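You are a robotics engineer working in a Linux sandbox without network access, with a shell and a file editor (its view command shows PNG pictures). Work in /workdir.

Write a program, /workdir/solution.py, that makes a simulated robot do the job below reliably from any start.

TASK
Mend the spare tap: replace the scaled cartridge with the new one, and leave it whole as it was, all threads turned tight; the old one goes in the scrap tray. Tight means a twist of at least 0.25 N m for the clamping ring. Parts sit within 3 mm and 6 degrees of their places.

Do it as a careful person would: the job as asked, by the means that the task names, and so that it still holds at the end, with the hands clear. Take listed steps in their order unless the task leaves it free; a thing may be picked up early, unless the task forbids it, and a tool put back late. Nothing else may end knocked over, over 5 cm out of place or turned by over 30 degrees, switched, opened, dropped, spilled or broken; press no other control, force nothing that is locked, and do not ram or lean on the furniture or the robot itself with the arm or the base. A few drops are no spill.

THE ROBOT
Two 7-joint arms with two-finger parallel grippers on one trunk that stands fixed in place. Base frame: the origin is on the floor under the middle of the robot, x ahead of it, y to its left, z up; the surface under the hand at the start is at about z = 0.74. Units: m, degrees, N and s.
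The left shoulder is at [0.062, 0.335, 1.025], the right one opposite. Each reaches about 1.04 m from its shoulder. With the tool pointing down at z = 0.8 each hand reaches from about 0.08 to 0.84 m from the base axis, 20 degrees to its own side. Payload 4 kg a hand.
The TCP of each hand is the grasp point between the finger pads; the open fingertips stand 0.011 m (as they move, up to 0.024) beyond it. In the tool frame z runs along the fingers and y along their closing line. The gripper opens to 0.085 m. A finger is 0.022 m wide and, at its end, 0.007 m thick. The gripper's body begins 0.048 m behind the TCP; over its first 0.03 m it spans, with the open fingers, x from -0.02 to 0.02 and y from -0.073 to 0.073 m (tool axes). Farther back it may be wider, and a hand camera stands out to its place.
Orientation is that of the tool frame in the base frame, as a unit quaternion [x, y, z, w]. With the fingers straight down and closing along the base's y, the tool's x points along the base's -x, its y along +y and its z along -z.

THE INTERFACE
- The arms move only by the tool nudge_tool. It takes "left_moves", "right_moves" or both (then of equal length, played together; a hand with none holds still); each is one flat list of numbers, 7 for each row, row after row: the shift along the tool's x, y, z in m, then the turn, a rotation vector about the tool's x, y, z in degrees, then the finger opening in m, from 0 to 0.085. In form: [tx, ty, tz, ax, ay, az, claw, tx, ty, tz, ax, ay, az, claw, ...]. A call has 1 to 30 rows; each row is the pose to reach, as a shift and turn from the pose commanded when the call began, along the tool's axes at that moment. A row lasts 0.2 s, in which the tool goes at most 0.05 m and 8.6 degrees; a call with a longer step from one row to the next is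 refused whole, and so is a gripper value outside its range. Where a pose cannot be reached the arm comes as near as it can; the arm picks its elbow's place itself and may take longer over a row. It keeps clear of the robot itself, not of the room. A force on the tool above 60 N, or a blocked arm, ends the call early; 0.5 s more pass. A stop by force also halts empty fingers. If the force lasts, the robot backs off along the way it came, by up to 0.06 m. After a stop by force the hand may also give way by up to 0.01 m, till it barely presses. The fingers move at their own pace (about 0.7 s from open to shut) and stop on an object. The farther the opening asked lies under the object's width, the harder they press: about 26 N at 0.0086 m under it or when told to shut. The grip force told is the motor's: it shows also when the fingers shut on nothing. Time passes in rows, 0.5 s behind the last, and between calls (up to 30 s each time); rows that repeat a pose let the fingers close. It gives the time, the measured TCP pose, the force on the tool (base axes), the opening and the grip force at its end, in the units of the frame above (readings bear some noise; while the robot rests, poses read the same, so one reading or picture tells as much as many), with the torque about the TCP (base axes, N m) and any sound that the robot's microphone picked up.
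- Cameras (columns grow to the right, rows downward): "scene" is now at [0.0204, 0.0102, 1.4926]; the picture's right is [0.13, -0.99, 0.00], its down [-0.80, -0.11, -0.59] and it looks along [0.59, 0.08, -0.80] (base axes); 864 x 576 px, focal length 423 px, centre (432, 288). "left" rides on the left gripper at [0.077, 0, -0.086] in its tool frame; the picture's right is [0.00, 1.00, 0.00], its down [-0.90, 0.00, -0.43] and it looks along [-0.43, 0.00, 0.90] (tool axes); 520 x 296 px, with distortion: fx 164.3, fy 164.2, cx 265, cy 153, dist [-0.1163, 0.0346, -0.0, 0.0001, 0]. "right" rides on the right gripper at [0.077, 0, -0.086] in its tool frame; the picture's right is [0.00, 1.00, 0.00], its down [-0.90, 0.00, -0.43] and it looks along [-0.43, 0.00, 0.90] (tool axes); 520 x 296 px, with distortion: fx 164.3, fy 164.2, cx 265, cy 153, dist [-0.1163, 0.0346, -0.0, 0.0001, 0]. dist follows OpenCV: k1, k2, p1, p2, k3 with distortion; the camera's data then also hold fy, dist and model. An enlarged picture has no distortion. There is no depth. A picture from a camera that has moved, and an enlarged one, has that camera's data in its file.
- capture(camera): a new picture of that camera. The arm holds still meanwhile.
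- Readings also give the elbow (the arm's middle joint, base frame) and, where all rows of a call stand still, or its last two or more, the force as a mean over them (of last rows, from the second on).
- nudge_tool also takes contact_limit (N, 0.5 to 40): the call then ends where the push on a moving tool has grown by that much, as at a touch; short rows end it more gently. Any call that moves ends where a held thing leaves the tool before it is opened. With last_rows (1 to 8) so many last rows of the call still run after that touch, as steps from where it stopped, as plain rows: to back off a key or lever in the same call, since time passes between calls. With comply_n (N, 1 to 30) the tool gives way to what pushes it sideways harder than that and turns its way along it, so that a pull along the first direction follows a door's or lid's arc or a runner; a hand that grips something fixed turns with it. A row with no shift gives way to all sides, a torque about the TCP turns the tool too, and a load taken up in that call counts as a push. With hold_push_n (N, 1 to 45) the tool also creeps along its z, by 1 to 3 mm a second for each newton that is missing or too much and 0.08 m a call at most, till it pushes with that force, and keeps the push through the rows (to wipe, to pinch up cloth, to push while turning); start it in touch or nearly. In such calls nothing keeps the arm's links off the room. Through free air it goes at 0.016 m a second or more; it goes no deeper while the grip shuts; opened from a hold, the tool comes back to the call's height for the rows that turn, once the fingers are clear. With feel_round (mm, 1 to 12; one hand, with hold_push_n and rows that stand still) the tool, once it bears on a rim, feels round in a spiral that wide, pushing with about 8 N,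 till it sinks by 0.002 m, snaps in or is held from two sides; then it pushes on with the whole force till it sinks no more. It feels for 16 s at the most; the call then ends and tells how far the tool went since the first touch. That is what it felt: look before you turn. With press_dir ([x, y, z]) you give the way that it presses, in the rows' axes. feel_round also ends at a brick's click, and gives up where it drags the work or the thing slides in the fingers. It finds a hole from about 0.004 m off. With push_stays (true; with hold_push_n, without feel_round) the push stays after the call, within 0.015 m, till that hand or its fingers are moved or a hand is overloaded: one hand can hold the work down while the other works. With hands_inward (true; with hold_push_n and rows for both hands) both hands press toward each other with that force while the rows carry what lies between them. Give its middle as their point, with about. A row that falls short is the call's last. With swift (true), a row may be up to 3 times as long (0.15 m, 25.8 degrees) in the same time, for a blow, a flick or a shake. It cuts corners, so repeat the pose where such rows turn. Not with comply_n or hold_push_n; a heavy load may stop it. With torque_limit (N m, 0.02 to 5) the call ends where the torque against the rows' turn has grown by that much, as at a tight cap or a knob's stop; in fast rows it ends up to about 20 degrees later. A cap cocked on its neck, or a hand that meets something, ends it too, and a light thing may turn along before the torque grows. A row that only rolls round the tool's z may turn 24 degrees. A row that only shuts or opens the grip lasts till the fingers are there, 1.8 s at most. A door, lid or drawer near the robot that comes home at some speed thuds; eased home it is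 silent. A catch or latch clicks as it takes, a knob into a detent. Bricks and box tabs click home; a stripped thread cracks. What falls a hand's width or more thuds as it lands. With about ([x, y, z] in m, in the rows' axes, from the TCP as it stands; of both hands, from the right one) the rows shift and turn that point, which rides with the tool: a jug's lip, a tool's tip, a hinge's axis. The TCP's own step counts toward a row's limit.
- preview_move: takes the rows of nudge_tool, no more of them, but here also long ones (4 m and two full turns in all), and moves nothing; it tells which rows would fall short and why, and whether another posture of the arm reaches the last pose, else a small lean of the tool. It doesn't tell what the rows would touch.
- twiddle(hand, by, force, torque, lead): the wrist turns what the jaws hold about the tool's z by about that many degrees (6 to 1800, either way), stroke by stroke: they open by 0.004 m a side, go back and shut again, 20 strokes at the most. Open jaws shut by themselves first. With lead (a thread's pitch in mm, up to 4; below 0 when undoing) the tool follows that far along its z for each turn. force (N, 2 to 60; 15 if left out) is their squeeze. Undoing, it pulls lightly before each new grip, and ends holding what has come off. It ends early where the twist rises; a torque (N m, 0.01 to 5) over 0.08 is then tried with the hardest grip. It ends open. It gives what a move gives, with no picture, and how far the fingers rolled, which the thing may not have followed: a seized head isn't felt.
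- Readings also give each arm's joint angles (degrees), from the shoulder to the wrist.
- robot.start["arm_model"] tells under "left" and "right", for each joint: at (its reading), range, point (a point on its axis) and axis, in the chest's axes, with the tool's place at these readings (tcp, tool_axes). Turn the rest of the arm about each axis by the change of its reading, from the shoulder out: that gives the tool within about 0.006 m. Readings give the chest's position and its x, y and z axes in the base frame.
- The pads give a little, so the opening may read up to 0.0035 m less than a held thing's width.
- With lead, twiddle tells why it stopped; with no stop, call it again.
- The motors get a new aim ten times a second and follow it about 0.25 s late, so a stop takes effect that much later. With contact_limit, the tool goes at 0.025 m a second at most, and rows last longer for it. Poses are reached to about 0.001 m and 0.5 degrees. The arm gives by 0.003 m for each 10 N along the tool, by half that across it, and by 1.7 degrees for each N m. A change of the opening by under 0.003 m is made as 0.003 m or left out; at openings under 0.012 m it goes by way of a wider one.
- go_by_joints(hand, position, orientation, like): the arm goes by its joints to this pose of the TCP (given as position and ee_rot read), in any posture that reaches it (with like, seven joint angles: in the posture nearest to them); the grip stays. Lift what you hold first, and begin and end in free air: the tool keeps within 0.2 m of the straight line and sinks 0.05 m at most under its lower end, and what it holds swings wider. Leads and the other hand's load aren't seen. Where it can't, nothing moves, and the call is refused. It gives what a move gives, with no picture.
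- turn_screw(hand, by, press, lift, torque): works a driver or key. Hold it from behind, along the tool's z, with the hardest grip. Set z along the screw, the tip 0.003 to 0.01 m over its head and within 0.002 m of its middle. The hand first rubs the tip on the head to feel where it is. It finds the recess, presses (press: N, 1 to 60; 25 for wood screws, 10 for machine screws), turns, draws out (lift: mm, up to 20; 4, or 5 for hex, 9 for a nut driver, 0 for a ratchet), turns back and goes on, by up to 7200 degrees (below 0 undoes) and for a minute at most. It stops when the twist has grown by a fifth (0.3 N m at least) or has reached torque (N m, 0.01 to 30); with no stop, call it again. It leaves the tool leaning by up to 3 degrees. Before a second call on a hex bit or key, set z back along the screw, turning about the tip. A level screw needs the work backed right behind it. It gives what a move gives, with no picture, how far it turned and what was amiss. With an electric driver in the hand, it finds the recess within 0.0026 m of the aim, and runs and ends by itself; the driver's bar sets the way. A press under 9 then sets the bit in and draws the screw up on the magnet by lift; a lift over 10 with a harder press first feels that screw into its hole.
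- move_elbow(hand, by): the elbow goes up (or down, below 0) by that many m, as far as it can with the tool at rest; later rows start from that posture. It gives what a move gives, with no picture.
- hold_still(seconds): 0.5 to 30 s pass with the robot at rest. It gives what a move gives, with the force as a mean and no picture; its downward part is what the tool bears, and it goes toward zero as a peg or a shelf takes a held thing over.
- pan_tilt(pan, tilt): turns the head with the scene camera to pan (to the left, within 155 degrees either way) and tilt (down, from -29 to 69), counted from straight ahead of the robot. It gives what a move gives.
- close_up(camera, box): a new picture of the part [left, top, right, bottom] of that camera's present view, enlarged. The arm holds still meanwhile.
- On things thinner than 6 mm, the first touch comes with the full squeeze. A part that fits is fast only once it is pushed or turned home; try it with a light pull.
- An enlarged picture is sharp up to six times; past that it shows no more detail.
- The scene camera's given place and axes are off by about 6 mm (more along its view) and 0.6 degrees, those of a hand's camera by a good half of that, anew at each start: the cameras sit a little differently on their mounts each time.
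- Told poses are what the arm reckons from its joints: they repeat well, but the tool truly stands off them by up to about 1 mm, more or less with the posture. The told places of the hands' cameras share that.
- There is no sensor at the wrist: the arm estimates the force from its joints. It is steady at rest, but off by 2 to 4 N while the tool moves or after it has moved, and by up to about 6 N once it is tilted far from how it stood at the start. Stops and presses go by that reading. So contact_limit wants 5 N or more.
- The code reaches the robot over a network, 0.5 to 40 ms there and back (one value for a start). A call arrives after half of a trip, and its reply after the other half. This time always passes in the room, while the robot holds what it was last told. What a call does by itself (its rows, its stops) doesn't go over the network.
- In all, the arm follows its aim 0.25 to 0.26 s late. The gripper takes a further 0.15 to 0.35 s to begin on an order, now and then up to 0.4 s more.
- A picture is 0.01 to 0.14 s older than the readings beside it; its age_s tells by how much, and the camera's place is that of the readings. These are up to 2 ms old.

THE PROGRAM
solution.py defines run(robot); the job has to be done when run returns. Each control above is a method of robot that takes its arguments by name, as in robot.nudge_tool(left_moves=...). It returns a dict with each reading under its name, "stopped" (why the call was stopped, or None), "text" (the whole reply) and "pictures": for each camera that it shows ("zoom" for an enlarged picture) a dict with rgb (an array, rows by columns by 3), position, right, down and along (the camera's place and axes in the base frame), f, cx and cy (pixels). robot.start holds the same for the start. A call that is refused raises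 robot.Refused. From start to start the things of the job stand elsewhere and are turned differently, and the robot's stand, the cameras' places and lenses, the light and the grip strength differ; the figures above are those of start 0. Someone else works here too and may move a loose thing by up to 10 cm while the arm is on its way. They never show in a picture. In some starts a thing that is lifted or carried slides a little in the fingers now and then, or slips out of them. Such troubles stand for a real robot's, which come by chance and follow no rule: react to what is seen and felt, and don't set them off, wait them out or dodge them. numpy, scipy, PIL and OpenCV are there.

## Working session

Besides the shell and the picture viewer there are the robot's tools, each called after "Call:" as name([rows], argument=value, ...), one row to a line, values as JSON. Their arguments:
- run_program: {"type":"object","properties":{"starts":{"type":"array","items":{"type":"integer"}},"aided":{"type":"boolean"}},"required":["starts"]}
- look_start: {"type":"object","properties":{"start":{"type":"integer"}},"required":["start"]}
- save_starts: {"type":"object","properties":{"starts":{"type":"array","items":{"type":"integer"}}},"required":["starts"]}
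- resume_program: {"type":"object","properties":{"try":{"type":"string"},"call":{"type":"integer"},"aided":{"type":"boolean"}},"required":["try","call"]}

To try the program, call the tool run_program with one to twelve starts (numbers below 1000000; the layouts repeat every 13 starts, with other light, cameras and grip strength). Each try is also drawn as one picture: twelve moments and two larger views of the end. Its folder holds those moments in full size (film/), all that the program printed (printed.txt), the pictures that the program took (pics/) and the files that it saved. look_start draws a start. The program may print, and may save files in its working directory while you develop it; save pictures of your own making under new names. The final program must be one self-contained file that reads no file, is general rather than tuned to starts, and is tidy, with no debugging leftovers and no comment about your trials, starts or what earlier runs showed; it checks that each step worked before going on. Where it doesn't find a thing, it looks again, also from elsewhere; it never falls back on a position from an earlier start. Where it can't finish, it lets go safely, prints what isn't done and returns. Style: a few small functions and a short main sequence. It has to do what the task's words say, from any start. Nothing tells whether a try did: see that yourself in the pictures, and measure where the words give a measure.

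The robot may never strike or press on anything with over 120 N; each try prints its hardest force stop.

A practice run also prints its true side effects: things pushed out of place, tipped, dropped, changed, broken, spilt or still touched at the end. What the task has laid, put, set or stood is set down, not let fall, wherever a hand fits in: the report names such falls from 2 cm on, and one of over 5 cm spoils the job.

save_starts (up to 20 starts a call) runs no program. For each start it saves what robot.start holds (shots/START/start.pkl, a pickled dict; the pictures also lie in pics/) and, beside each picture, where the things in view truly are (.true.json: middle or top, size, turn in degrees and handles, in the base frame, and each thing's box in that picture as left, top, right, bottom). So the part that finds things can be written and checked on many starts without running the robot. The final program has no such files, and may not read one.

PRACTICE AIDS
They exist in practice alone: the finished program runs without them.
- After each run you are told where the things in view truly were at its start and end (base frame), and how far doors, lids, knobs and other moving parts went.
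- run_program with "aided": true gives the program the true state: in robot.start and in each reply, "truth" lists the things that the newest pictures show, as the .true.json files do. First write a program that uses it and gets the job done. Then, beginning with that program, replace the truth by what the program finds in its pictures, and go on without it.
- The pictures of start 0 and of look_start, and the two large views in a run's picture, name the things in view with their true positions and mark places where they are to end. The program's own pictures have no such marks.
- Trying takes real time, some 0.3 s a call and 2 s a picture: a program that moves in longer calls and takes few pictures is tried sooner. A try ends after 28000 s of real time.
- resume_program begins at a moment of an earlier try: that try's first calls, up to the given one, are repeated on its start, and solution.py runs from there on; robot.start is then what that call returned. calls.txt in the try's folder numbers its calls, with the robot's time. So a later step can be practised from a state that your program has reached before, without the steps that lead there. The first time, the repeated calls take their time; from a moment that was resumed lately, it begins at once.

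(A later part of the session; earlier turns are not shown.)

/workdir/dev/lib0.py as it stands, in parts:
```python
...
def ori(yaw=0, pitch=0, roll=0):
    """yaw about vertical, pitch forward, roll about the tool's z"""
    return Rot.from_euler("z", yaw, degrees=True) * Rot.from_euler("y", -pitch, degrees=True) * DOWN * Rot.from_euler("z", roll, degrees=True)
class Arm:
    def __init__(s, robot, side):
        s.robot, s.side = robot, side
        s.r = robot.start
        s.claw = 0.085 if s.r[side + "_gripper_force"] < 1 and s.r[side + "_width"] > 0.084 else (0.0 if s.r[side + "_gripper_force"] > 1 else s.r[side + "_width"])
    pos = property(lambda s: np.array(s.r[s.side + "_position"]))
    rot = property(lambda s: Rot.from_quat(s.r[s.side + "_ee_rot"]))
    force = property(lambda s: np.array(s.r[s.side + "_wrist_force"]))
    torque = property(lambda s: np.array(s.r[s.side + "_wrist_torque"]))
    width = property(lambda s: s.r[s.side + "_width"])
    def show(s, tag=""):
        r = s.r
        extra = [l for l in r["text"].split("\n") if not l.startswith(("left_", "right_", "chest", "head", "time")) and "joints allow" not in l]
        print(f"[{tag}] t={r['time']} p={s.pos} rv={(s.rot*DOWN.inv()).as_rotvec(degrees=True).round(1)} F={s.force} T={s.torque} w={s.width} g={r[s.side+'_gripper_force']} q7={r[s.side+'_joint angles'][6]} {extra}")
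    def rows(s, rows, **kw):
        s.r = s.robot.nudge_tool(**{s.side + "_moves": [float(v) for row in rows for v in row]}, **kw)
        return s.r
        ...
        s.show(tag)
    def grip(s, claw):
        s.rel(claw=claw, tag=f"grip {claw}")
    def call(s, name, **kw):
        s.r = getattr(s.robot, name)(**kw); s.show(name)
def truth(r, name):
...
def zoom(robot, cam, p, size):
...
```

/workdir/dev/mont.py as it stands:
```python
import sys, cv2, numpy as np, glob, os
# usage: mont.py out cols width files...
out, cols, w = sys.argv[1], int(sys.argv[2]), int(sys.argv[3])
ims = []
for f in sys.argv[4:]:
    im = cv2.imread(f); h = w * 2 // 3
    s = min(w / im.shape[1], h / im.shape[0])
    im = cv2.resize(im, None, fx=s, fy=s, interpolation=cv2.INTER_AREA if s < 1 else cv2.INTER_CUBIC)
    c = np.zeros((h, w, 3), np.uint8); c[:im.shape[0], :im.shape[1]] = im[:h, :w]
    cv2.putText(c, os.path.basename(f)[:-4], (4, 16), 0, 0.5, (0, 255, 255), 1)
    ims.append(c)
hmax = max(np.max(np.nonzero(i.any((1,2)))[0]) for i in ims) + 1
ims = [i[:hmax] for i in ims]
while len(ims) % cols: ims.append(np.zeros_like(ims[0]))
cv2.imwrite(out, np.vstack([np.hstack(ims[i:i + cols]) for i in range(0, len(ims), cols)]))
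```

Call:
resume_program(try="007_start10", call=92, aided=true)

```text
start 10: the program ran to its end; ended at 194 s after 10 calls; force stops 0; side effects: tap ring is still touched; picture: runs/008_start10/film.png
truly, at the start (base frame, m): new cartridge middle [0.491, 0.001, 0.783], turned -35.0 degrees; domed shroud middle [0.593, 0.11, 0.878], turned 0.0 degrees; mixer lever middle [0.593, 0.077, 0.905], turned 0.0 degrees; tap scrap top [0.558, 0.28, 0.752], turned -90.0 degrees
truly, at the end (base frame, m): new cartridge middle [0.491, 0.001, 0.783], turned -35.0 degrees; clamping ring middle [0.593, 0.111, 0.882], turned 30.0 degrees; domed shroud middle [0.42, 0.15, 0.753], turned 0.0 degrees; mixer lever middle [0.421, 0.268, 0.753], turned 0.0 degrees; scaled cartridge middle [0.593, 0.109, 0.876], turned 0.0 degrees; tap scrap top [0.558, 0.28, 0.752], turned -90.0 degrees; spare tap middle [0.593, 0.076, 0.812], turned 0.0 degrees; red work board middle [0.613, 0.085, 0.744], turned -90.0 degrees; scrap tray middle [0.558, 0.28, 0.76], turned -90.0 degrees; spare tap leaflet middle [0.898, 0.16, 0.873], turned -90.0 degrees
[go] t=183.8 p=[0.5934 0.1104 0.896 ] rv=[  -0.2    0.  -149.7] F=[ 2.   0.7 -0.1] T=[-0.16  0.49  0.13] w=0.0604 g=0.0 q7=-45.6 []
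[go] t=186.7 p=[0.593  0.1092 0.8965] rv=[  0.2  -0.2 -60. ] F=[-1.3  1.1 -0.6] T=[-0.06 -0.14  0.34] w=0.0604 g=0.1 q7=-124.8 []
[go] t=188.9 p=[0.5929 0.1108 0.8954] rv=[ 0.1  0.3 -0.2] F=[-0.7 -0.3 -0.3] T=[ 0.05 -0.09  0.23] w=0.0604 g=0.0 q7=-175.5 []
[grip 0.0] t=190.7 p=[0.5925 0.1095 0.8955] rv=[-0.1  0.2 -0.2] F=[ 0.4 -2.4  0.4] T=[ 0.01 -0.01  0.19] w=0.0479 g=42.4 q7=-175.5 []
[rel] t=191.4 p=[0.5925 0.1095 0.8955] rv=[-0.1  0.2 -0.2] F=[ 0.9 -2.4  0.3] T=[-0.01 -0.05  0.18] w=0.0479 g=42.0 q7=-175.5 []
[rel] t=192.2 p=[0.5925 0.1095 0.8955] rv=[-0.1  0.2 -0.2] F=[ 1.3 -2.6 -1.4] T=[-0.01 -0.06  0.18] w=0.0479 g=42.1 q7=-175.5 []
[rel] t=192.9 p=[0.5923 0.1099 0.8975] rv=[-0.1  0.2 -0.2] F=[ 0.  -1.5 -1.1] T=[ 0.01 -0.07  0.13] w=0.0479 g=42.3 q7=-175.5 []
[rel] t=193.6 p=[0.593  0.1104 0.8994] rv=[-0.1  0.3 -0.3] F=[-1.9 -1.8 -1.1] T=[-0.09  0.02  0.23] w=0.0479 g=42.4 q7=-175.5 []
   truth new cartridge [0.491, 0.001, 0.783] [0.035, 0.038, 0.071] -35.0 0 [0.748, 0.819]
   truth clamping ring [0.593, 0.111, 0.882] [0.047, 0.047, 0.015] 30.0 0 [0.874, 0.89]
   truth domed shroud [0.42, 0.15, 0.753] [0.053, 0.053, 0.027] 0.0 0 [0.74, 0.767]
   truth mixer lever [0.421, 0.268, 0.753] [0.044, 0.11, 0.026] 0.0 0 [0.74, 0.766]
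   truth scaled cartridge [0.593, 0.109, 0.876] [0.035, 0.038, 0.071] 0.0 0 [0.84, 0.911]
```

```bash
cd /workdir; d=$(ls -d runs/* | tail -1); grep -v -E "truth (new|mixer|domed|scaled)" $d/printed.txt; tail -3 $d/calls.txt; python3 dev/mont.py /tmp/a.png 3 520 $d/pics/*zoom.png
```

```text
[go] t=183.8 p=[0.5934 0.1104 0.896 ] rv=[  -0.2    0.  -149.7] F=[ 2.   0.7 -0.1] T=[-0.16  0.49  0.13] w=0.0604 g=0.0 q7=-45.6 []
[go] t=186.7 p=[0.593  0.1092 0.8965] rv=[  0.2  -0.2 -60. ] F=[-1.3  1.1 -0.6] T=[-0.06 -0.14  0.34] w=0.0604 g=0.1 q7=-124.8 []
[go] t=188.9 p=[0.5929 0.1108 0.8954] rv=[ 0.1  0.3 -0.2] F=[-0.7 -0.3 -0.3] T=[ 0.05 -0.09  0.23] w=0.0604 g=0.0 q7=-175.5 []
[grip 0.0] t=190.7 p=[0.5925 0.1095 0.8955] rv=[-0.1  0.2 -0.2] F=[ 0.4 -2.4  0.4] T=[ 0.01 -0.01  0.19] w=0.0479 g=42.4 q7=-175.5 []
[rel] t=191.4 p=[0.5925 0.1095 0.8955] rv=[-0.1  0.2 -0.2] F=[ 0.9 -2.4  0.3] T=[-0.01 -0.05  0.18] w=0.0479 g=42.0 q7=-175.5 []
[rel] t=192.2 p=[0.5925 0.1095 0.8955] rv=[-0.1  0.2 -0.2] F=[ 1.3 -2.6 -1.4] T=[-0.01 -0.06  0.18] w=0.0479 g=42.1 q7=-175.5 []
[rel] t=192.9 p=[0.5923 0.1099 0.8975] rv=[-0.1  0.2 -0.2] F=[ 0.  -1.5 -1.1] T=[ 0.01 -0.07  0.13] w=0.0479 g=42.3 q7=-175.5 []
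[rel] t=193.6 p=[0.593  0.1104 0.8994] rv=[-0.1  0.3 -0.3] F=[-1.9 -1.8 -1.1] T=[-0.09  0.02  0.23] w=0.0479 g=42.4 q7=-175.5 []
   truth clamping ring [0.593, 0.111, 0.882] [0.047, 0.047, 0.015] 30.0 0 [0.874, 0.89]
100 193.6 s nudge_tool
101 193.6 s capture
102 193.6 s close_up
```

```bash
cd /workdir; python3 - <<'EOF'
s=open('/workdir/dev/lib0.py').read()
a=s.index("    def rows("); b=s.index("    def grip(")
s=s[:a]+'''    def sync(s):
        s.cp, s.cr = s.pos, s.rot
    def rows(s, rows, **kw):
        s.r = s.robot.nudge_tool(**{s.side + "_moves": [float(v) for row in rows for v in row]}, **kw)
        if s.r["stopped"] or "hold_push_n" in kw or "comply_n" in kw: s.sync()
        else:
            s.cp = s.cp + s.cr.apply(rows[-1][:3]); s.cr = s.cr * Rot.from_rotvec(rows[-1][3:6], degrees=True)
        return s.r
    def go(s, pos=None, rot=None, claw=None, step=0.04, astep=8, tag="go", **kw):
        if claw is not None: s.claw = claw
        pos = s.cp if pos is None else np.array(pos, float)
        rot = s.cr if rot is None else rot
        while True:
            d = s.cr.inv().apply(pos - s.cp); a = (s.cr.inv() * rot).as_rotvec(degrees=True)
            n = max(1, int(np.ceil(max(np.linalg.norm(d) / step, np.linalg.norm(a) / astep))))
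            s.rows([[*(d * i / n), *(a * i / n), s.claw] for i in range(1, min(n, 30) + 1)], **kw)
            if n <= 30 or s.r["stopped"]: break
        s.show(tag)
    def rel(s, d=(0,0,0), a=(0,0,0), n=1, claw=None, tag="rel", **kw):
        if claw is not None: s.claw = claw
        d = s.cr.inv().apply(d); a = np.array(a, float)
        s.rows([[*(d * i / n), *(a * i / n), s.claw] for i in range(1, n + 1)], **kw)
        s.show(tag)
'''+s[b:]
s=s.replace("    pos = property","        s.sync()\n    pos = property").replace("(**kw); s.show(name)","(**kw); s.sync(); s.show(name)")
open('/workdir/dev/lib0.py','w').write(s)
EOF
cat > dev/step.py <<'EOF'
def run(robot):
    T = np.array([0.593, 0.11, 0])
    L = Arm(robot, "left")
    L.go(T + [0, 0, 0.95], step=0.02)
    P = np.array([0.36, 0.06, 0])
    L.go(P + [0, 0, 0.95])
    L.go(P + [0, 0, 0.78])
    L.rel([0, 0, -0.03], n=10, contact_limit=6)
    L.grip(0.07)
    L.go(P + [0, 0, 0.81])
    z = zoom(robot, "left", P + [0, 0, 0.75], 0.07)
    L.go(P + [0, 0, 0.96], claw=0.085)
    L.go(T + [0, 0, 0.94], ori(0))
    z = zoom(robot, "left", T + [0, 0, 0.88], 0.07)
    z = zoom(robot, "scene", T + [0, 0, 0.88], 0.08)
    L.go(T + [0, 0, 0.94], ori(-90))
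    z = zoom(robot, "left", T + [0, 0, 0.88], 0.07)
    L.go(T + [0, 0, 0.94], ori(0))
    L.go(T + [0, 0, 0.904], ori(0), claw=0.04)
    L.grip(0.0)
    for i in range(4):
        L.rel([0, 0, 0.003])
    L.go(T + [0, 0, 0.96], step=0.02)
    z = zoom(robot, "scene", T + [0, 0, 0.9], 0.1)
    P = np.array([0.558, 0.28, 0])
    L.go(P + [0, 0, 0.96])
    L.go(P + [0, 0, 0.83])
    L.rel([0, 0, -0.03], n=10, contact_limit=6)
    L.grip(0.05)
    L.go(P + [0, 0, 0.86])
    z = zoom(robot, "left", P + [0, 0, 0.78], 0.1)
    L.go(P + [0, 0, 0.96], claw=0.085)
    L.go(T + [0, 0, 0.91], ori(0))
    z = zoom(robot, "left", T + [0, 0, 0.87], 0.07)
    L.go(T + [0.06, 0, 0.91], ori(0))
    z = zoom(robot, "left", T + [0, 0, 0.87], 0.07)
    z = zoom(robot, "scene", T + [0, 0, 0.87], 0.08)
    L.go(T + [0, 0, 0.91], ori(-90))
    z = zoom(robot, "left", T + [0, 0, 0.87], 0.07)
EOF
cat dev/lib0.py dev/step.py > solution.py
```

```text
(no output)
```

Call:
resume_program(try="008_start10", call=100, aided=true)

```text
start 10: the program ran to its end; ended at 231 s after 46 calls; force stops 0; side effects: none; picture: runs/009_start10/film.png
truly, at the start (base frame, m): new cartridge middle [0.491, 0.001, 0.783], turned -35.0 degrees; domed shroud middle [0.593, 0.11, 0.878], turned 0.0 degrees; mixer lever middle [0.593, 0.077, 0.905], turned 0.0 degrees; tap scrap top [0.558, 0.28, 0.752], turned -90.0 degrees
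truly, at the end (base frame, m): new cartridge middle [0.491, 0.001, 0.783], turned -35.0 degrees; clamping ring middle [0.361, 0.061, 0.747], turned 30.0 degrees; domed shroud middle [0.42, 0.15, 0.753], turned 0.0 degrees; mixer lever middle [0.421, 0.268, 0.753], turned 0.0 degrees; scaled cartridge middle [0.557, 0.28, 0.787], turned 0.0 degrees; tap scrap top [0.558, 0.28, 0.752], turned -90.0 degrees; spare tap middle [0.593, 0.076, 0.812], turned 0.0 degrees; red work board middle [0.613, 0.085, 0.744], turned -90.0 degrees; scrap tray middle [0.558, 0.28, 0.76], turned -90.0 degrees; spare tap leaflet middle [0.898, 0.16, 0.873], turned -90.0 degrees
domed shroud [0.42, 0.15, 0.753] [0.053, 0.053, 0.027] 0.0 0 [0.74, 0.767]
   truth mixer lever [0.421, 0.268, 0.753] [0.044, 0.11, 0.026] 0.0 0 [0.74, 0.766]
   truth scaled cartridge [0.557, 0.28, 0.787] [0.035, 0.038, 0.071] 0.0 0 [0.752, 0.823]
[go] t=225.9 p=[0.5585 0.2806 0.9601] rv=[ 0.2 -0.3  0. ] F=[ 0.   0.  -1.2] T=[-0.06  0.03  0.24] w=0.0851 g=0.1 q7=-145.1 []
[go] t=227.4 p=[0.5934 0.1091 0.9104] rv=[0.  0.  0.1] F=[-0.6  0.6 -0.1] T=[-0.27 -0.03  0.29] w=0.0851 g=0.1 q7=-167.0 []
   truth new cartridge [0.491, 0.001, 0.783] [0.035, 0.038, 0.071] -35.0 0 [0.748, 0.819]
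   truth clamping ring [0.361, 0.061, 0.747] [0.047, 0.047, 0.015] 30.0 0 [0.74, 0.755]
   truth domed shroud [0.42, 0.15, 0.753] [0.053, 0.053, 0.027] 0.0 0 [0.74, 0.767]
   truth mixer lever [0.421, 0.268, 0.753] [0.044, 0.11, 0.026] 0.0 0 [0.74, 0.766]
   truth scaled cartridge [0.557, 0.28, 0.787] [0.035, 0.038, 0.071] 0.0 0 [0.752, 0.823]
[go] t=228.3 p=[0.6536 0.1108 0.9093] rv=[-0.1  0.1  0.2] F=[-1.8 -1.3 -1.8] T=[ 0.15 -0.18  0.16] w=0.0851 g=0.0 q7=-173.1 []
   truth new cartridge [0.491, 0.001, 0.783] [0.035, 0.038, 0.071] -35.0 0 [0.748, 0.819]
   truth clamping ring [0.361, 0.061, 0.747] [0.047, 0.047, 0.015] 30.0 0 [0.74, 0.755]
   truth domed shroud [0.42, 0.15, 0.753] [0.053, 0.053, 0.027] 0.0 0 [0.74, 0.767]
   truth mixer lever [0.421, 0.268, 0.753] [0.044, 0.11, 0.026] 0.0 0 [0.74, 0.766]
   truth scaled cartridge [0.557, 0.28, 0.787] [0.035, 0.038, 0.071] 0.0 0 [0.752, 0.823]
   truth new cartridge [0.491, 0.001, 0.783] [0.035, 0.038, 0.071] -35.0 0 [0.748, 0.819]
   truth clamping ring [0.361, 0.061, 0.747] [0.047, 0.047, 0.015] 30.0 0 [0.74, 0.755]
   truth domed shroud [0.42, 0.15, 0.753] [0.053, 0.053, 0.027] 0.0 0 [0.74, 0.767]
   truth mixer lever [0.421, 0.268, 0.753] [0.044, 0.11, 0.026] 0.0 0 [0.74, 0.766]
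   truth scaled cartridge [0.557, 0.28, 0.787] [0.035, 0.038, 0.071] 0.0 0 [0.752, 0.823]
[go] t=231.3 p=[0.593  0.1095 0.9103] rv=[ -0.5  -0.1 -90.2] F=[ 1.3  1.3 -1.1] T=[-0.17  0.28  0.27] w=0.0851 g=0.0 q7=-81.6 []
   truth new cartridge [0.491, 0.001, 0.783] [0.035, 0.038, 0.071] -35.0 0 [0.748, 0.819]
   truth clamping ring [0.361, 0.061, 0.747] [0.047, 0.047, 0.015] 30.0 0 [0.74, 0.755]
   truth domed shroud [0.42, 0.15, 0.753] [0.053, 0.053, 0.027] 0.0 0 [0.74, 0.767]
   truth mixer lever [0.421, 0.268, 0.753] [0.044, 0.11, 0.026] 0.0 0 [0.74, 0.766]
   truth scaled cartridge [0.557, 0.28, 0.787] [0.035, 0.038, 0.071] 0.0 0 [0.752, 0.823]
```

```bash
cd /workdir; d=$(ls -d runs/* | tail -1); grep -v -E "truth (new|mixer|domed|clamp)" $d/printed.txt | cut -c1-220; tail -3 $d/calls.txt; python3 dev/mont.py /tmp/a.png 3 560 $d/pics/*zoom.png
```

```text
[go] t=194.7 p=[0.5921 0.1106 0.95  ] rv=[-0.1  0.3 -0.3] F=[ 0.  -0.3 -2.8] T=[ 0.04 -0.02  0.21] w=0.0479 g=42.0 q7=-175.1 []
[go] t=196.4 p=[0.3595 0.06   0.9493] rv=[ 0.   0.2 -0.2] F=[ 0.8 -0.2 -0.2] T=[-0.12  0.1   0.27] w=0.0479 g=41.8 q7=-168.7 []
[go] t=197.9 p=[0.3609 0.0598 0.778 ] rv=[-0.1  0.3 -0.2] F=[ 1.5 -0.9 -0.2] T=[0.13 0.39 0.18] w=0.0479 g=42.7 q7=-157.1 []
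[rel] t=199.8 p=[0.3612 0.0603 0.7648] rv=[-0.1  0.3 -0.3] F=[ 0.5 -0.2  0.6] T=[0.07 0.15 0.11] w=0.0479 g=41.7 q7=-156.3 ["stopped in row 7 (left hand): the force on the tool changed by as much as was asked; the comman
[grip 0.07] t=201.1 p=[0.3602 0.0604 0.7647] rv=[-0.1  0.3 -0.3] F=[ 0.9 -0.4  0. ] T=[0.   0.26 0.2 ] w=0.0699 g=0.0 q7=-156.3 []
[go] t=202.0 p=[0.3589 0.0601 0.8104] rv=[-0.1  0.3 -0.2] F=[ 2.  -0.1 -1.2] T=[0.11 0.38 0.07] w=0.0699 g=0.2 q7=-159.7 []
   truth scaled cartridge [0.593, 0.109, 0.875] [0.035, 0.038, 0.071] 0.0 0 [0.84, 0.911]
[go] t=203.4 p=[0.3585 0.0601 0.9605] rv=[-0.2  0.1 -0.3] F=[-0.4  2.5 -2.1] T=[-0.34 -0.07  0.21] w=0.0851 g=0.1 q7=-170.2 []
[go] t=205.2 p=[0.5923 0.1111 0.9398] rv=[0.  0.  0.1] F=[ 0.6  0.8 -1.5] T=[-0.12  0.17  0.29] w=0.0851 g=0.1 q7=-168.0 []
   truth scaled cartridge [0.593, 0.109, 0.875] [0.035, 0.038, 0.071] 0.0 0 [0.84, 0.911]
   truth scaled cartridge [0.593, 0.109, 0.875] [0.035, 0.038, 0.071] 0.0 0 [0.84, 0.911]
[go] t=208.4 p=[0.5925 0.1102 0.9404] rv=[  0.3  -0.1 -90.1] F=[ 0.9  0.2 -2. ] T=[-0.04  0.23  0.25] w=0.0851 g=0.0 q7=-84.2 []
   truth scaled cartridge [0.593, 0.109, 0.875] [0.035, 0.038, 0.071] 0.0 0 [0.84, 0.911]
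[go] t=211.3 p=[0.5914 0.1104 0.9406] rv=[ 0.  -0.2  0.2] F=[-0.9  0.6  0.5] T=[-0.04 -0.13  0.18] w=0.0851 g=0.0 q7=-167.6 []
[go] t=212.7 p=[0.5919 0.1104 0.9045] rv=[ 0.1 -0.2  0. ] F=[-0.8  0.7 -0.7] T=[-0.16 -0.08  0.16] w=0.0399 g=0.1 q7=-166.0 []
[grip 0.0] t=213.8 p=[0.5918 0.1103 0.9047] rv=[ 0.1 -0.2  0. ] F=[-0.6  0.4 -0.6] T=[-0.15  0.04  0.2 ] w=0.0247 g=42.2 q7=-166.0 []
[rel] t=214.5 p=[0.5918 0.1101 0.9076] rv=[ 0.1 -0.2  0.1] F=[-0.5  0.8 -3.1] T=[-0.22 -0.02  0.26] w=0.0247 g=42.8 q7=-166.2 []
[rel] t=215.2 p=[0.592  0.1103 0.9107] rv=[ 0.1 -0.2  0. ] F=[-1.1  0.8 -3.3] T=[-0.21 -0.01  0.2 ] w=0.0247 g=42.4 q7=-166.3 []
[rel] t=215.9 p=[0.592  0.1102 0.9134] rv=[ 0.1 -0.2  0. ] F=[-1.3  0.7 -3.4] T=[-0.05 -0.08  0.34] w=0.0247 g=42.9 q7=-166.5 []
[rel] t=216.7 p=[0.592  0.1102 0.9166] rv=[ 0.1 -0.2  0. ] F=[-1.   0.2 -4.3] T=[-0.18 -0.11  0.24] w=0.0247 g=42.6 q7=-166.7 []
[go] t=217.8 p=[0.5917 0.1102 0.9607] rv=[ 0.2 -0.2  0.1] F=[ 0.6  0.3 -3.4] T=[-0.15  0.2   0.16] w=0.0247 g=42.6 q7=-169.1 []
   truth scaled cartridge [0.593, 0.109, 0.932] [0.035, 0.038, 0.071] 0.0 0 [0.896, 0.967]
[go] t=219.3 p=[0.5561 0.2798 0.9609] rv=[ 0.  -0.2  0. ] F=[ 0.5 -1.3 -0.5] T=[0.14 0.17 0.16] w=0.0247 g=42.9 q7=-144.8 []
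[go] t=220.6 p=[0.5563 0.2809 0.8305] rv=[ 0.1 -0.3  0.1] F=[ 0.5 -1.3 -0.1] T=[0.14 0.23 0.22] w=0.0247 g=43.0 q7=-137.8 []
[rel] t=222.6 p=[0.5564 0.2805 0.8165] rv=[ 0.2 -0.2  0.1] F=[-0.4 -0.6  1.5] T=[0.06 0.   0.24] w=0.0247 g=42.4 q7=-137.3 ["stopped in row 7 (left hand): the force on the tool changed by as much as was asked; the comman
[grip 0.05] t=223.7 p=[0.5564 0.2805 0.8164] rv=[ 0.2 -0.2  0.1] F=[-0.1 -0.8  1.1] T=[0.04 0.   0.23] w=0.0505 g=0.0 q7=-137.3 []
[go] t=224.6 p=[0.5583 0.2792 0.8605] rv=[ 0.2 -0.2  0. ] F=[-1.1 -0.6 -1.2] T=[ 0.1  -0.04  0.15] w=0.0505 g=0.1 q7=-140.1 []
   truth scaled cartridge [0.557, 0.28, 0.787] [0.035, 0.038, 0.071] 0.0 0 [0.752, 0.823]
[go] t=225.9 p=[0.5585 0.2806 0.9601] rv=[ 0.2 -0.3  0. ] F=[ 0.   0.  -1.2] T=[-0.06  0.03  0.24] w=0.0851 g=0.1 q7=-145.1 []
[go] t=227.4 p=[0.5934 0.1091 0.9104] rv=[0.  0.  0.1] F=[-0.6  0.6 -0.1] T=[-0.27 -0.03  0.29] w=0.0851 g=0.1 q7=-167.0 []
   truth scaled cartridge [0.557, 0.28, 0.787] [0.035, 0.038, 0.071] 0.0 0 [0.752, 0.823]
[go] t=228.3 p=[0.6536 0.1108 0.9093] rv=[-0.1  0.1  0.2] F=[-1.8 -1.3 -1.8] T=[ 0.15 -0.18  0.16] w=0.0851 g=0.0 q7=-173.1 []
   truth scaled cartridge [0.557, 0.28, 0.787] [0.035, 0.038, 0.071] 0.0 0 [0.752, 0.823]
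   truth scaled cartridge [0.557, 0.28, 0.787] [0.035, 0.038, 0.071] 0.0 0 [0.752, 0.823]
[go] t=231.3 p=[0.593  0.1095 0.9103] rv=[ -0.5  -0.1 -90.2] F=[ 1.3  1.3 -1.1] T=[-0.17  0.28  0.27] w=0.0851 g=0.0 q7=-81.6 []
   truth scaled cartridge [0.557, 0.28, 0.787] [0.035, 0.038, 0.071] 0.0 0 [0.752, 0.823]
144 231.3 s nudge_tool
145 231.3 s capture
146 231.3 s close_up
```

View /tmp/a.png

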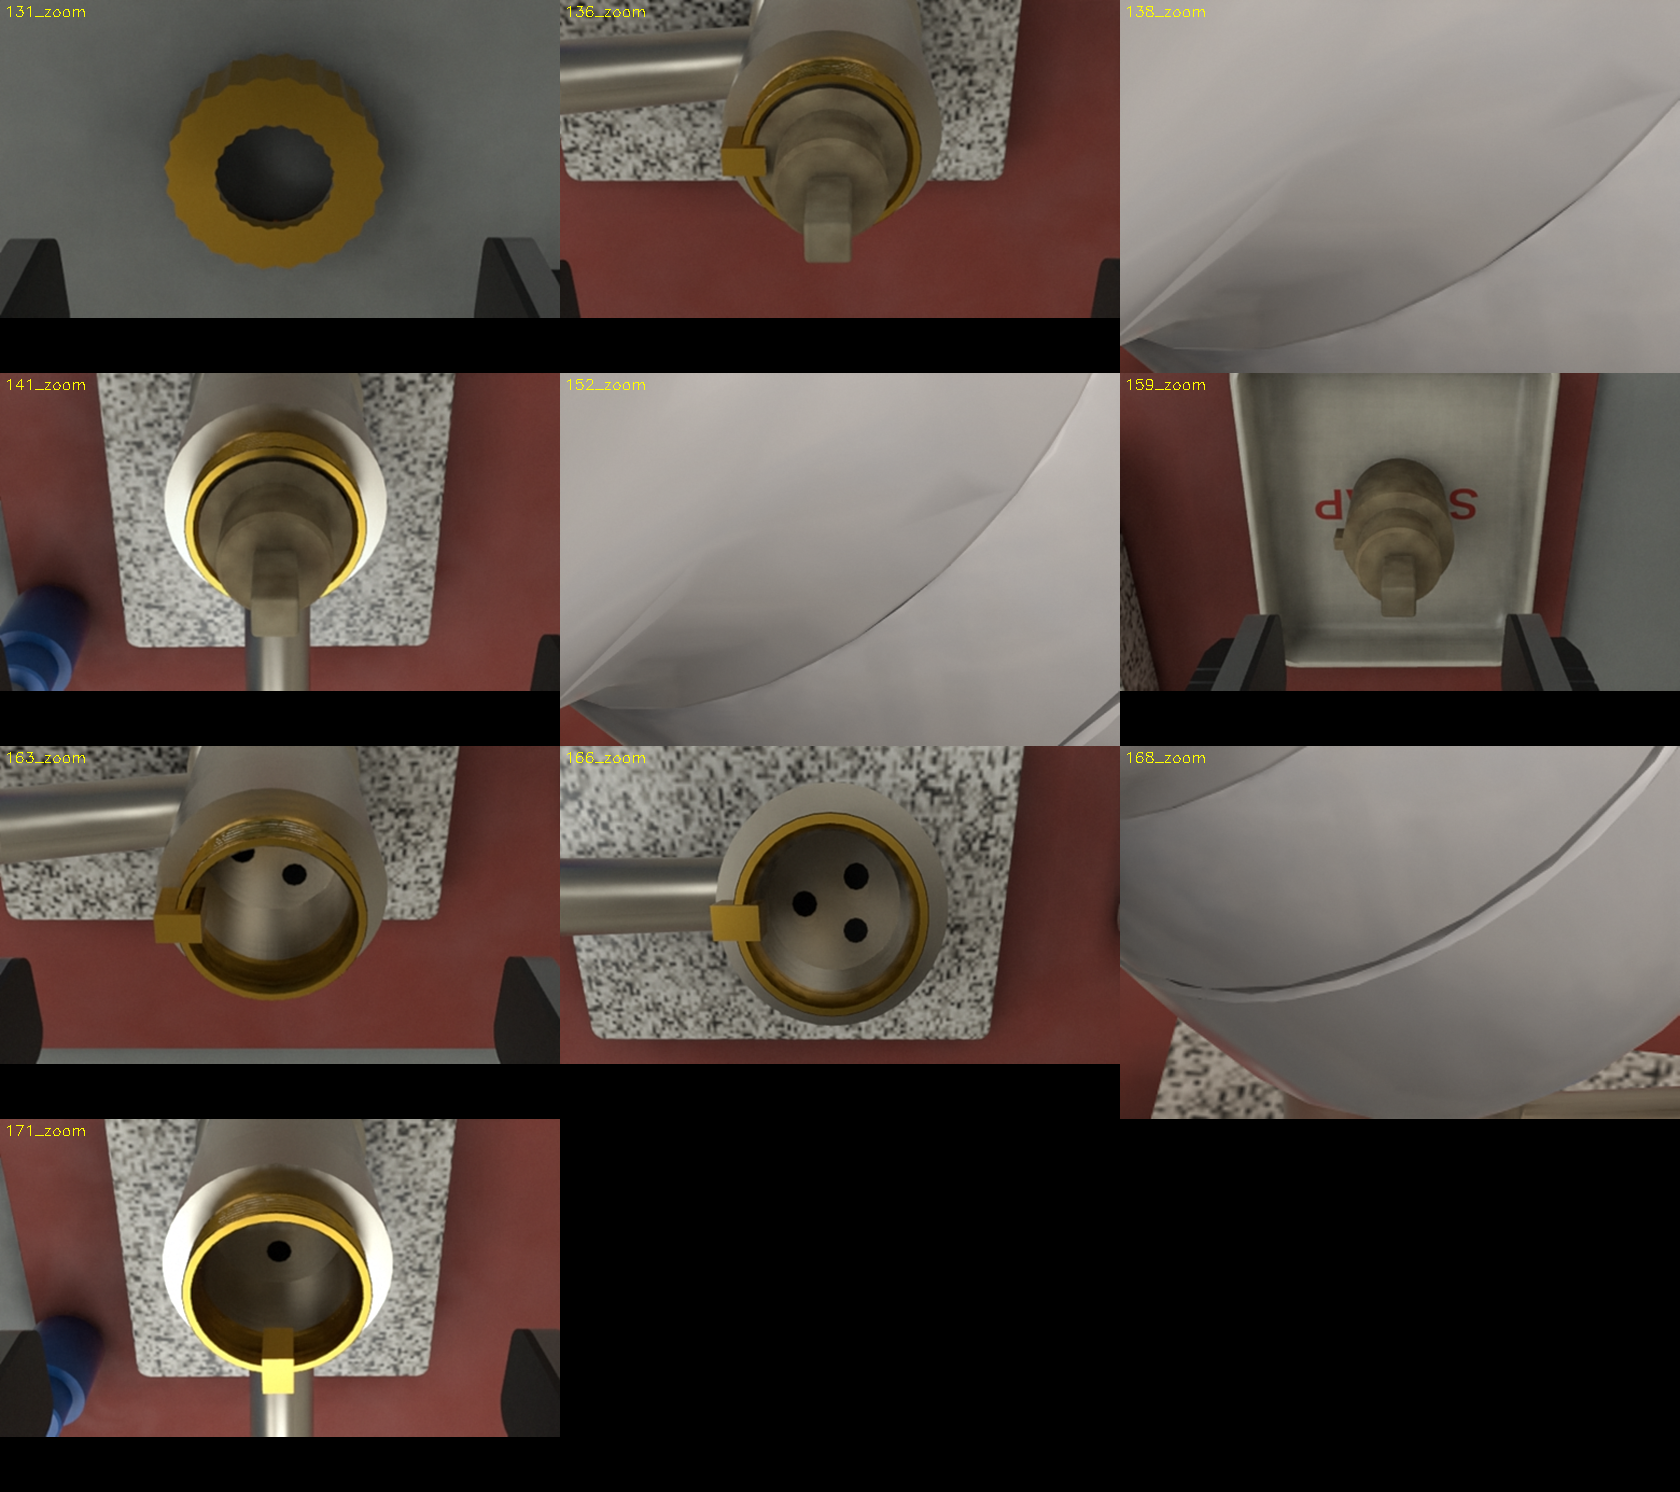

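```bash
cd /workdir; sed -i 's/ {extra}")/ {[e[:75] for e in extra]}")/' dev/lib0.py; cat > dev/step.py <<'EOF'
def run(robot):
    T = np.array([0.593, 0.11, 0])
    L = Arm(robot, "left")
    L.go(T + [0, 0, 0.96], ori(-90))
    C = np.array([0.4919, 0.0022, 0])
    L.go(C + [0, 0, 0.96], ori(-35))
    L.go(C + [0, 0, 0.85], ori(-35))
    zoom(robot, "left", C + [0, 0, 0.78], 0.09)
    L.go(C + [0, 0, 0.8125], ori(-35), claw=0.045)
    L.grip(0.0)
    L.go(C + [0, 0, 0.96])
    for dx, dy, yaw in [(0, 0, 40), (0, 0, 15), (0,0,8), (0.003, 0, 0), (0.0015, 0, 0), (0, 0, 0)]:
        print("---", dx, dy, yaw)
        L.go(T + [dx, dy, 0.95], ori(yaw))
        L.rel([0, 0, -0.05], n=15, contact_limit=7)
        zoom(robot, "left", T + [0, 0, 0.88], 0.08)
        if dx or yaw: L.go([*L.cp[:2], 0.95])
    L.rel([0, 0, -0.004], n=4)
    L.rel(a=[0, 0, 10], n=10, torque_limit=0.15)
    L.rel(a=[0, 0, -20], n=20, torque_limit=0.15)
    L.grip(0.045)
    zoom(robot, "left", T + [0, 0, 0.88], 0.08)
EOF
cat dev/lib0.py dev/step.py > solution.py
```

```text
(no output)
```

Call:
resume_program(try="009_start10", call=144, aided=true)

```text
start 10: the program ran to its end; ended at 284 s after 43 calls; force stops 0; side effects: none; picture: runs/010_start10/film.png
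truly, at the start (base frame, m): new cartridge middle [0.491, 0.001, 0.783], turned -35.0 degrees; domed shroud middle [0.593, 0.11, 0.878], turned 0.0 degrees; mixer lever middle [0.593, 0.077, 0.905], turned 0.0 degrees; tap scrap top [0.558, 0.28, 0.752], turned -90.0 degrees
truly, at the end (base frame, m): new cartridge middle [0.556, 0.07, 0.811], turned -8.0 degrees; clamping ring middle [0.361, 0.061, 0.747], turned 30.0 degrees; domed shroud middle [0.42, 0.15, 0.753], turned 0.0 degrees; mixer lever middle [0.421, 0.268, 0.753], turned 0.0 degrees; scaled cartridge middle [0.557, 0.28, 0.787], turned 0.0 degrees; tap scrap top [0.558, 0.28, 0.752], turned -90.0 degrees; spare tap middle [0.593, 0.076, 0.812], turned 0.0 degrees; red work board middle [0.613, 0.085, 0.744], turned -90.0 degrees; scrap tray middle [0.558, 0.28, 0.76], turned -90.0 degrees; spare tap leaflet middle [0.898, 0.16, 0.873], turned -90.0 degrees
 -1.2] T=[-0.04  0.35  0.1 ] w=0.0243 g=42.7 q7=-139.7 []
[rel] t=267.1 p=[0.5571 0.0699 0.9035] rv=[  0.1  -0.1 -27.5] F=[1.3 0.3 1. ] T=[-0.11  0.19  0.28] w=0.0243 g=43.1 q7=-137.5 []
   truth new cartridge [0.557, 0.069, 0.875] [0.035, 0.038, 0.071] -18.0 0 [0.839, 0.911]
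   truth clamping ring [0.361, 0.061, 0.747] [0.047, 0.047, 0.015] 30.0 0 [0.74, 0.755]
   truth domed shroud [0.42, 0.15, 0.753] [0.053, 0.053, 0.027] 0.0 0 [0.74, 0.767]
   truth mixer lever [0.421, 0.268, 0.753] [0.044, 0.11, 0.026] 0.0 0 [0.74, 0.766]
   truth scaled cartridge [0.557, 0.28, 0.787] [0.035, 0.038, 0.071] 0.0 0 [0.752, 0.823]
[go] t=268.0 p=[0.5571 0.0701 0.9538] rv=[  0.2   0.  -27.5] F=[ 0.9 -0.3 -2.5] T=[0.   0.22 0.14] w=0.0243 g=42.2 q7=-139.8 []
--- 0 0 0
[go] t=268.7 p=[0.5563 0.0705 0.9534] rv=[  0.1  -0.1 -27.5] F=[ 1.  -0.8 -1.9] T=[0.1  0.24 0.15] w=0.0243 g=43.5 q7=-139.6 []
[rel] t=272.2 p=[0.5562 0.0708 0.903 ] rv=[  0.1  -0.1 -27.5] F=[ 0.2  0.8 -0.9] T=[-0.11  0.16  0.22] w=0.0243 g=42.6 q7=-137.5 []
   truth new cartridge [0.556, 0.07, 0.875] [0.035, 0.038, 0.071] -18.0 0 [0.839, 0.91]
   truth clamping ring [0.361, 0.061, 0.747] [0.047, 0.047, 0.015] 30.0 0 [0.74, 0.755]
   truth domed shroud [0.42, 0.15, 0.753] [0.053, 0.053, 0.027] 0.0 0 [0.74, 0.767]
   truth mixer lever [0.421, 0.268, 0.753] [0.044, 0.11, 0.026] 0.0 0 [0.74, 0.766]
   truth scaled cartridge [0.557, 0.28, 0.787] [0.035, 0.038, 0.071] 0.0 0 [0.752, 0.823]
[rel] t=273.6 p=[0.5563 0.0708 0.8993] rv=[  0.1  -0.1 -27.5] F=[ 0.4  1.  -0.2] T=[-0.15  0.17  0.25] w=0.0243 g=42.7 q7=-137.1 []
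[rel] t=277.3 p=[0.5567 0.0712 0.8991] rv=[  0.2  -0.1 -37.6] F=[ 0.4  0.7 -1.6] T=[-0.08  0.14  0.27] w=0.0243 g=42.2 q7=-127.4 []
[rel] t=282.8 p=[0.5562 0.0708 0.899 ] rv=[  0.2  -0.1 -23.2] F=[ 0.5  1.1 -1.4] T=[-0.13  0.26  0.05] w=0.0243 g=42.8 q7=-141.4 ['stopped in row 15 (left hand): the torque grew by the amount asked; the com']
[grip 0.045] t=283.9 p=[0.5562 0.0708 0.8991] rv=[  0.2  -0.1 -23.2] F=[ 0.5  1.1 -0.9] T=[-0.12  0.26  0.05] w=0.0452 g=0.1 q7=-141.4 []
   truth new cartridge [0.556, 0.07, 0.811] [0.035, 0.038, 0.071] -8.0 0 [0.776, 0.847]
   truth clamping ring [0.361, 0.061, 0.747] [0.047, 0.047, 0.015] 30.0 0 [0.74, 0.755]
   truth domed shroud [0.42, 0.15, 0.753] [0.053, 0.053, 0.027] 0.0 0 [0.74, 0.767]
   truth mixer lever [0.421, 0.268, 0.753] [0.044, 0.11, 0.026] 0.0 0 [0.74, 0.766]
   truth scaled cartridge [0.557, 0.28, 0.787] [0.035, 0.038, 0.071] 0.0 0 [0.752, 0.823]
```

```bash
cd /workdir; d=$(ls -d runs/* | tail -1); grep -v -E "truth (scaled|mixer|domed|clamp)" $d/printed.txt | cut -c1-220; tail -3 $d/calls.txt; python3 dev/mont.py /tmp/a.png 4 400 $d/pics/*zoom.png
```

```text
[go] t=232.2 p=[0.5928 0.1108 0.9601] rv=[  0.4   0.1 -89.6] F=[1.5 1.3 0.1] T=[-0.33  0.24  0.27] w=0.0851 g=0.0 q7=-84.9 []
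[go] t=234.1 p=[0.4921 0.0024 0.9588] rv=[  0.5  -0.3 -34.8] F=[1.6 1.  0. ] T=[-0.2   0.38  0.28] w=0.0851 g=0.1 q7=-145.9 []
[go] t=235.2 p=[0.4932 0.003  0.8489] rv=[  0.3  -0.1 -35. ] F=[ 0.4  0.1 -0.1] T=[-0.08  0.09  0.23] w=0.0851 g=0.1 q7=-140.5 []
   truth new cartridge [0.491, 0.001, 0.783] [0.035, 0.038, 0.071] -35.0 0 [0.748, 0.819]
[go] t=236.5 p=[0.4933 0.0031 0.812 ] rv=[  0.3  -0.1 -35. ] F=[-1.1  0.8 -0.7] T=[-0.08  0.    0.24] w=0.0452 g=0.1 q7=-138.7 []
[grip 0.0] t=238.3 p=[0.4934 0.0032 0.8121] rv=[  0.3  -0.1 -35. ] F=[-1.   1.  -0.5] T=[-0.1   0.01  0.26] w=0.0247 g=43.3 q7=-138.7 []
[go] t=239.7 p=[0.4926 0.002  0.9599] rv=[  0.2  -0.2 -35. ] F=[-0.2 -0.7 -1.3] T=[0.03 0.   0.16] w=0.0247 g=42.8 q7=-146.1 []
--- 0 0 40
[go] t=242.0 p=[0.5558 0.071  0.9527] rv=[ 0.3 -0.1 12.5] F=[ 0.2 -0.3  1. ] T=[-0.01  0.11  0.21] w=0.0247 g=42.4 q7=-175.4 ['left hand out of reach, approached as far as the arm can: row 7 (row 7: joi']
[rel] t=245.5 p=[0.5562 0.0706 0.9034] rv=[ 0.2 -0.1 12.5] F=[-0.2  0.   1.7] T=[-0.07  0.08  0.32] w=0.0247 g=42.5 q7=-175.1 []
   truth new cartridge [0.556, 0.07, 0.875] [0.035, 0.038, 0.071] 13.0 0 [0.839, 0.91]
[go] t=246.6 p=[0.556  0.0707 0.9527] rv=[ 0.2 -0.2 12.5] F=[ 0.7 -1.4 -0.9] T=[0.15 0.19 0.21] w=0.0247 g=42.8 q7=-175.4 []
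--- 0 0 15
[go] t=247.9 p=[0.5566 0.0706 0.9536] rv=[  0.1  -0.2 -12.5] F=[ 0.2  1.6 -0.7] T=[-0.34  0.14  0.16] w=0.0247 g=42.5 q7=-153.0 []
[rel] t=251.4 p=[0.5565 0.0709 0.9033] rv=[  0.1  -0.1 -12.4] F=[ 0.1 -0.1  0.7] T=[0.04 0.1  0.26] w=0.0247 g=42.7 q7=-152.0 []
   truth new cartridge [0.556, 0.07, 0.875] [0.035, 0.038, 0.071] -12.0 0 [0.839, 0.91]
[go] t=252.4 p=[0.5559 0.071  0.9536] rv=[  0.   -0.1 -12.4] F=[ 0.  -0.6 -1.1] T=[0.16 0.09 0.13] w=0.0247 g=43.2 q7=-154.2 []
--- 0 0 8
[go] t=253.1 p=[0.5558 0.0711 0.9532] rv=[  0.1  -0.1 -19.6] F=[-0.7 -1.9  0. ] T=[ 0.2  -0.11  0.24] w=0.0247 g=42.9 q7=-147.3 []
[rel] t=256.6 p=[0.5563 0.0704 0.9034] rv=[  0.1  -0.1 -19.5] F=[-1.4 -1.1  0.1] T=[ 0.11 -0.03  0.24] w=0.0247 g=42.9 q7=-145.1 []
   truth new cartridge [0.556, 0.07, 0.875] [0.035, 0.038, 0.071] -19.0 0 [0.839, 0.91]
[go] t=257.5 p=[0.556  0.0712 0.954 ] rv=[  0.   -0.1 -19.5] F=[-0.2 -1.2 -2.8] T=[-0.01  0.06  0.11] w=0.0247 g=42.9 q7=-147.2 []
--- 0.003 0 0
[go] t=258.4 p=[0.5585 0.0699 0.9532] rv=[  0.1   0.  -27.5] F=[-0.4 -0.2 -1.2] T=[-0.03  0.06  0.3 ] w=0.0247 g=42.8 q7=-140.0 []
[rel] t=261.9 p=[0.5585 0.0694 0.9026] rv=[  0.    0.  -27.5] F=[0.1 0.2 1.6] T=[-0.04  0.16  0.17] w=0.0243 g=42.2 q7=-137.8 []
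   truth new cartridge [0.558, 0.069, 0.874] [0.035, 0.038, 0.071] -18.0 0 [0.839, 0.91]
[go] t=262.9 p=[0.5592 0.07   0.9537] rv=[  0.1  -0.1 -27.5] F=[ 1.5 -0.4 -1. ] T=[-0.05  0.23  0.14] w=0.0243 g=42.5 q7=-140.0 []
--- 0.0015 0 0
[go] t=263.6 p=[0.5573 0.07   0.9532] rv=[  0.1  -0.1 -27.5] F=[ 2.3 -0.4 -1.2] T=[-0.04  0.35  0.1 ] w=0.0243 g=42.7 q7=-139.7 []
[rel] t=267.1 p=[0.5571 0.0699 0.9035] rv=[  0.1  -0.1 -27.5] F=[1.3 0.3 1. ] T=[-0.11  0.19  0.28] w=0.0243 g=43.1 q7=-137.5 []
   truth new cartridge [0.557, 0.069, 0.875] [0.035, 0.038, 0.071] -18.0 0 [0.839, 0.911]
[go] t=268.0 p=[0.5571 0.0701 0.9538] rv=[  0.2   0.  -27.5] F=[ 0.9 -0.3 -2.5] T=[0.   0.22 0.14] w=0.0243 g=42.2 q7=-139.8 []
--- 0 0 0
[go] t=268.7 p=[0.5563 0.0705 0.9534] rv=[  0.1  -0.1 -27.5] F=[ 1.  -0.8 -1.9] T=[0.1  0.24 0.15] w=0.0243 g=43.5 q7=-139.6 []
[rel] t=272.2 p=[0.5562 0.0708 0.903 ] rv=[  0.1  -0.1 -27.5] F=[ 0.2  0.8 -0.9] T=[-0.11  0.16  0.22] w=0.0243 g=42.6 q7=-137.5 []
   truth new cartridge [0.556, 0.07, 0.875] [0.035, 0.038, 0.071] -18.0 0 [0.839, 0.91]
[rel] t=273.6 p=[0.5563 0.0708 0.8993] rv=[  0.1  -0.1 -27.5] F=[ 0.4  1.  -0.2] T=[-0.15  0.17  0.25] w=0.0243 g=42.7 q7=-137.1 []
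[rel] t=277.3 p=[0.5567 0.0712 0.8991] rv=[  0.2  -0.1 -37.6] F=[ 0.4  0.7 -1.6] T=[-0.08  0.14  0.27] w=0.0243 g=42.2 q7=-127.4 []
[rel] t=282.8 p=[0.5562 0.0708 0.899 ] rv=[  0.2  -0.1 -23.2] F=[ 0.5  1.1 -1.4] T=[-0.13  0.26  0.05] w=0.0243 g=42.8 q7=-141.4 ['stopped in row 15 (left hand): the torque grew by the amount asked; the com']
[grip 0.045] t=283.9 p=[0.5562 0.0708 0.8991] rv=[  0.2  -0.1 -23.2] F=[ 0.5  1.1 -0.9] T=[-0.12  0.26  0.05] w=0.0452 g=0.1 q7=-141.4 []
   truth new cartridge [0.556, 0.07, 0.811] [0.035, 0.038, 0.071] -8.0 0 [0.776, 0.847]
185 283.9 s nudge_tool
186 283.9 s capture
187 283.9 s close_up
```

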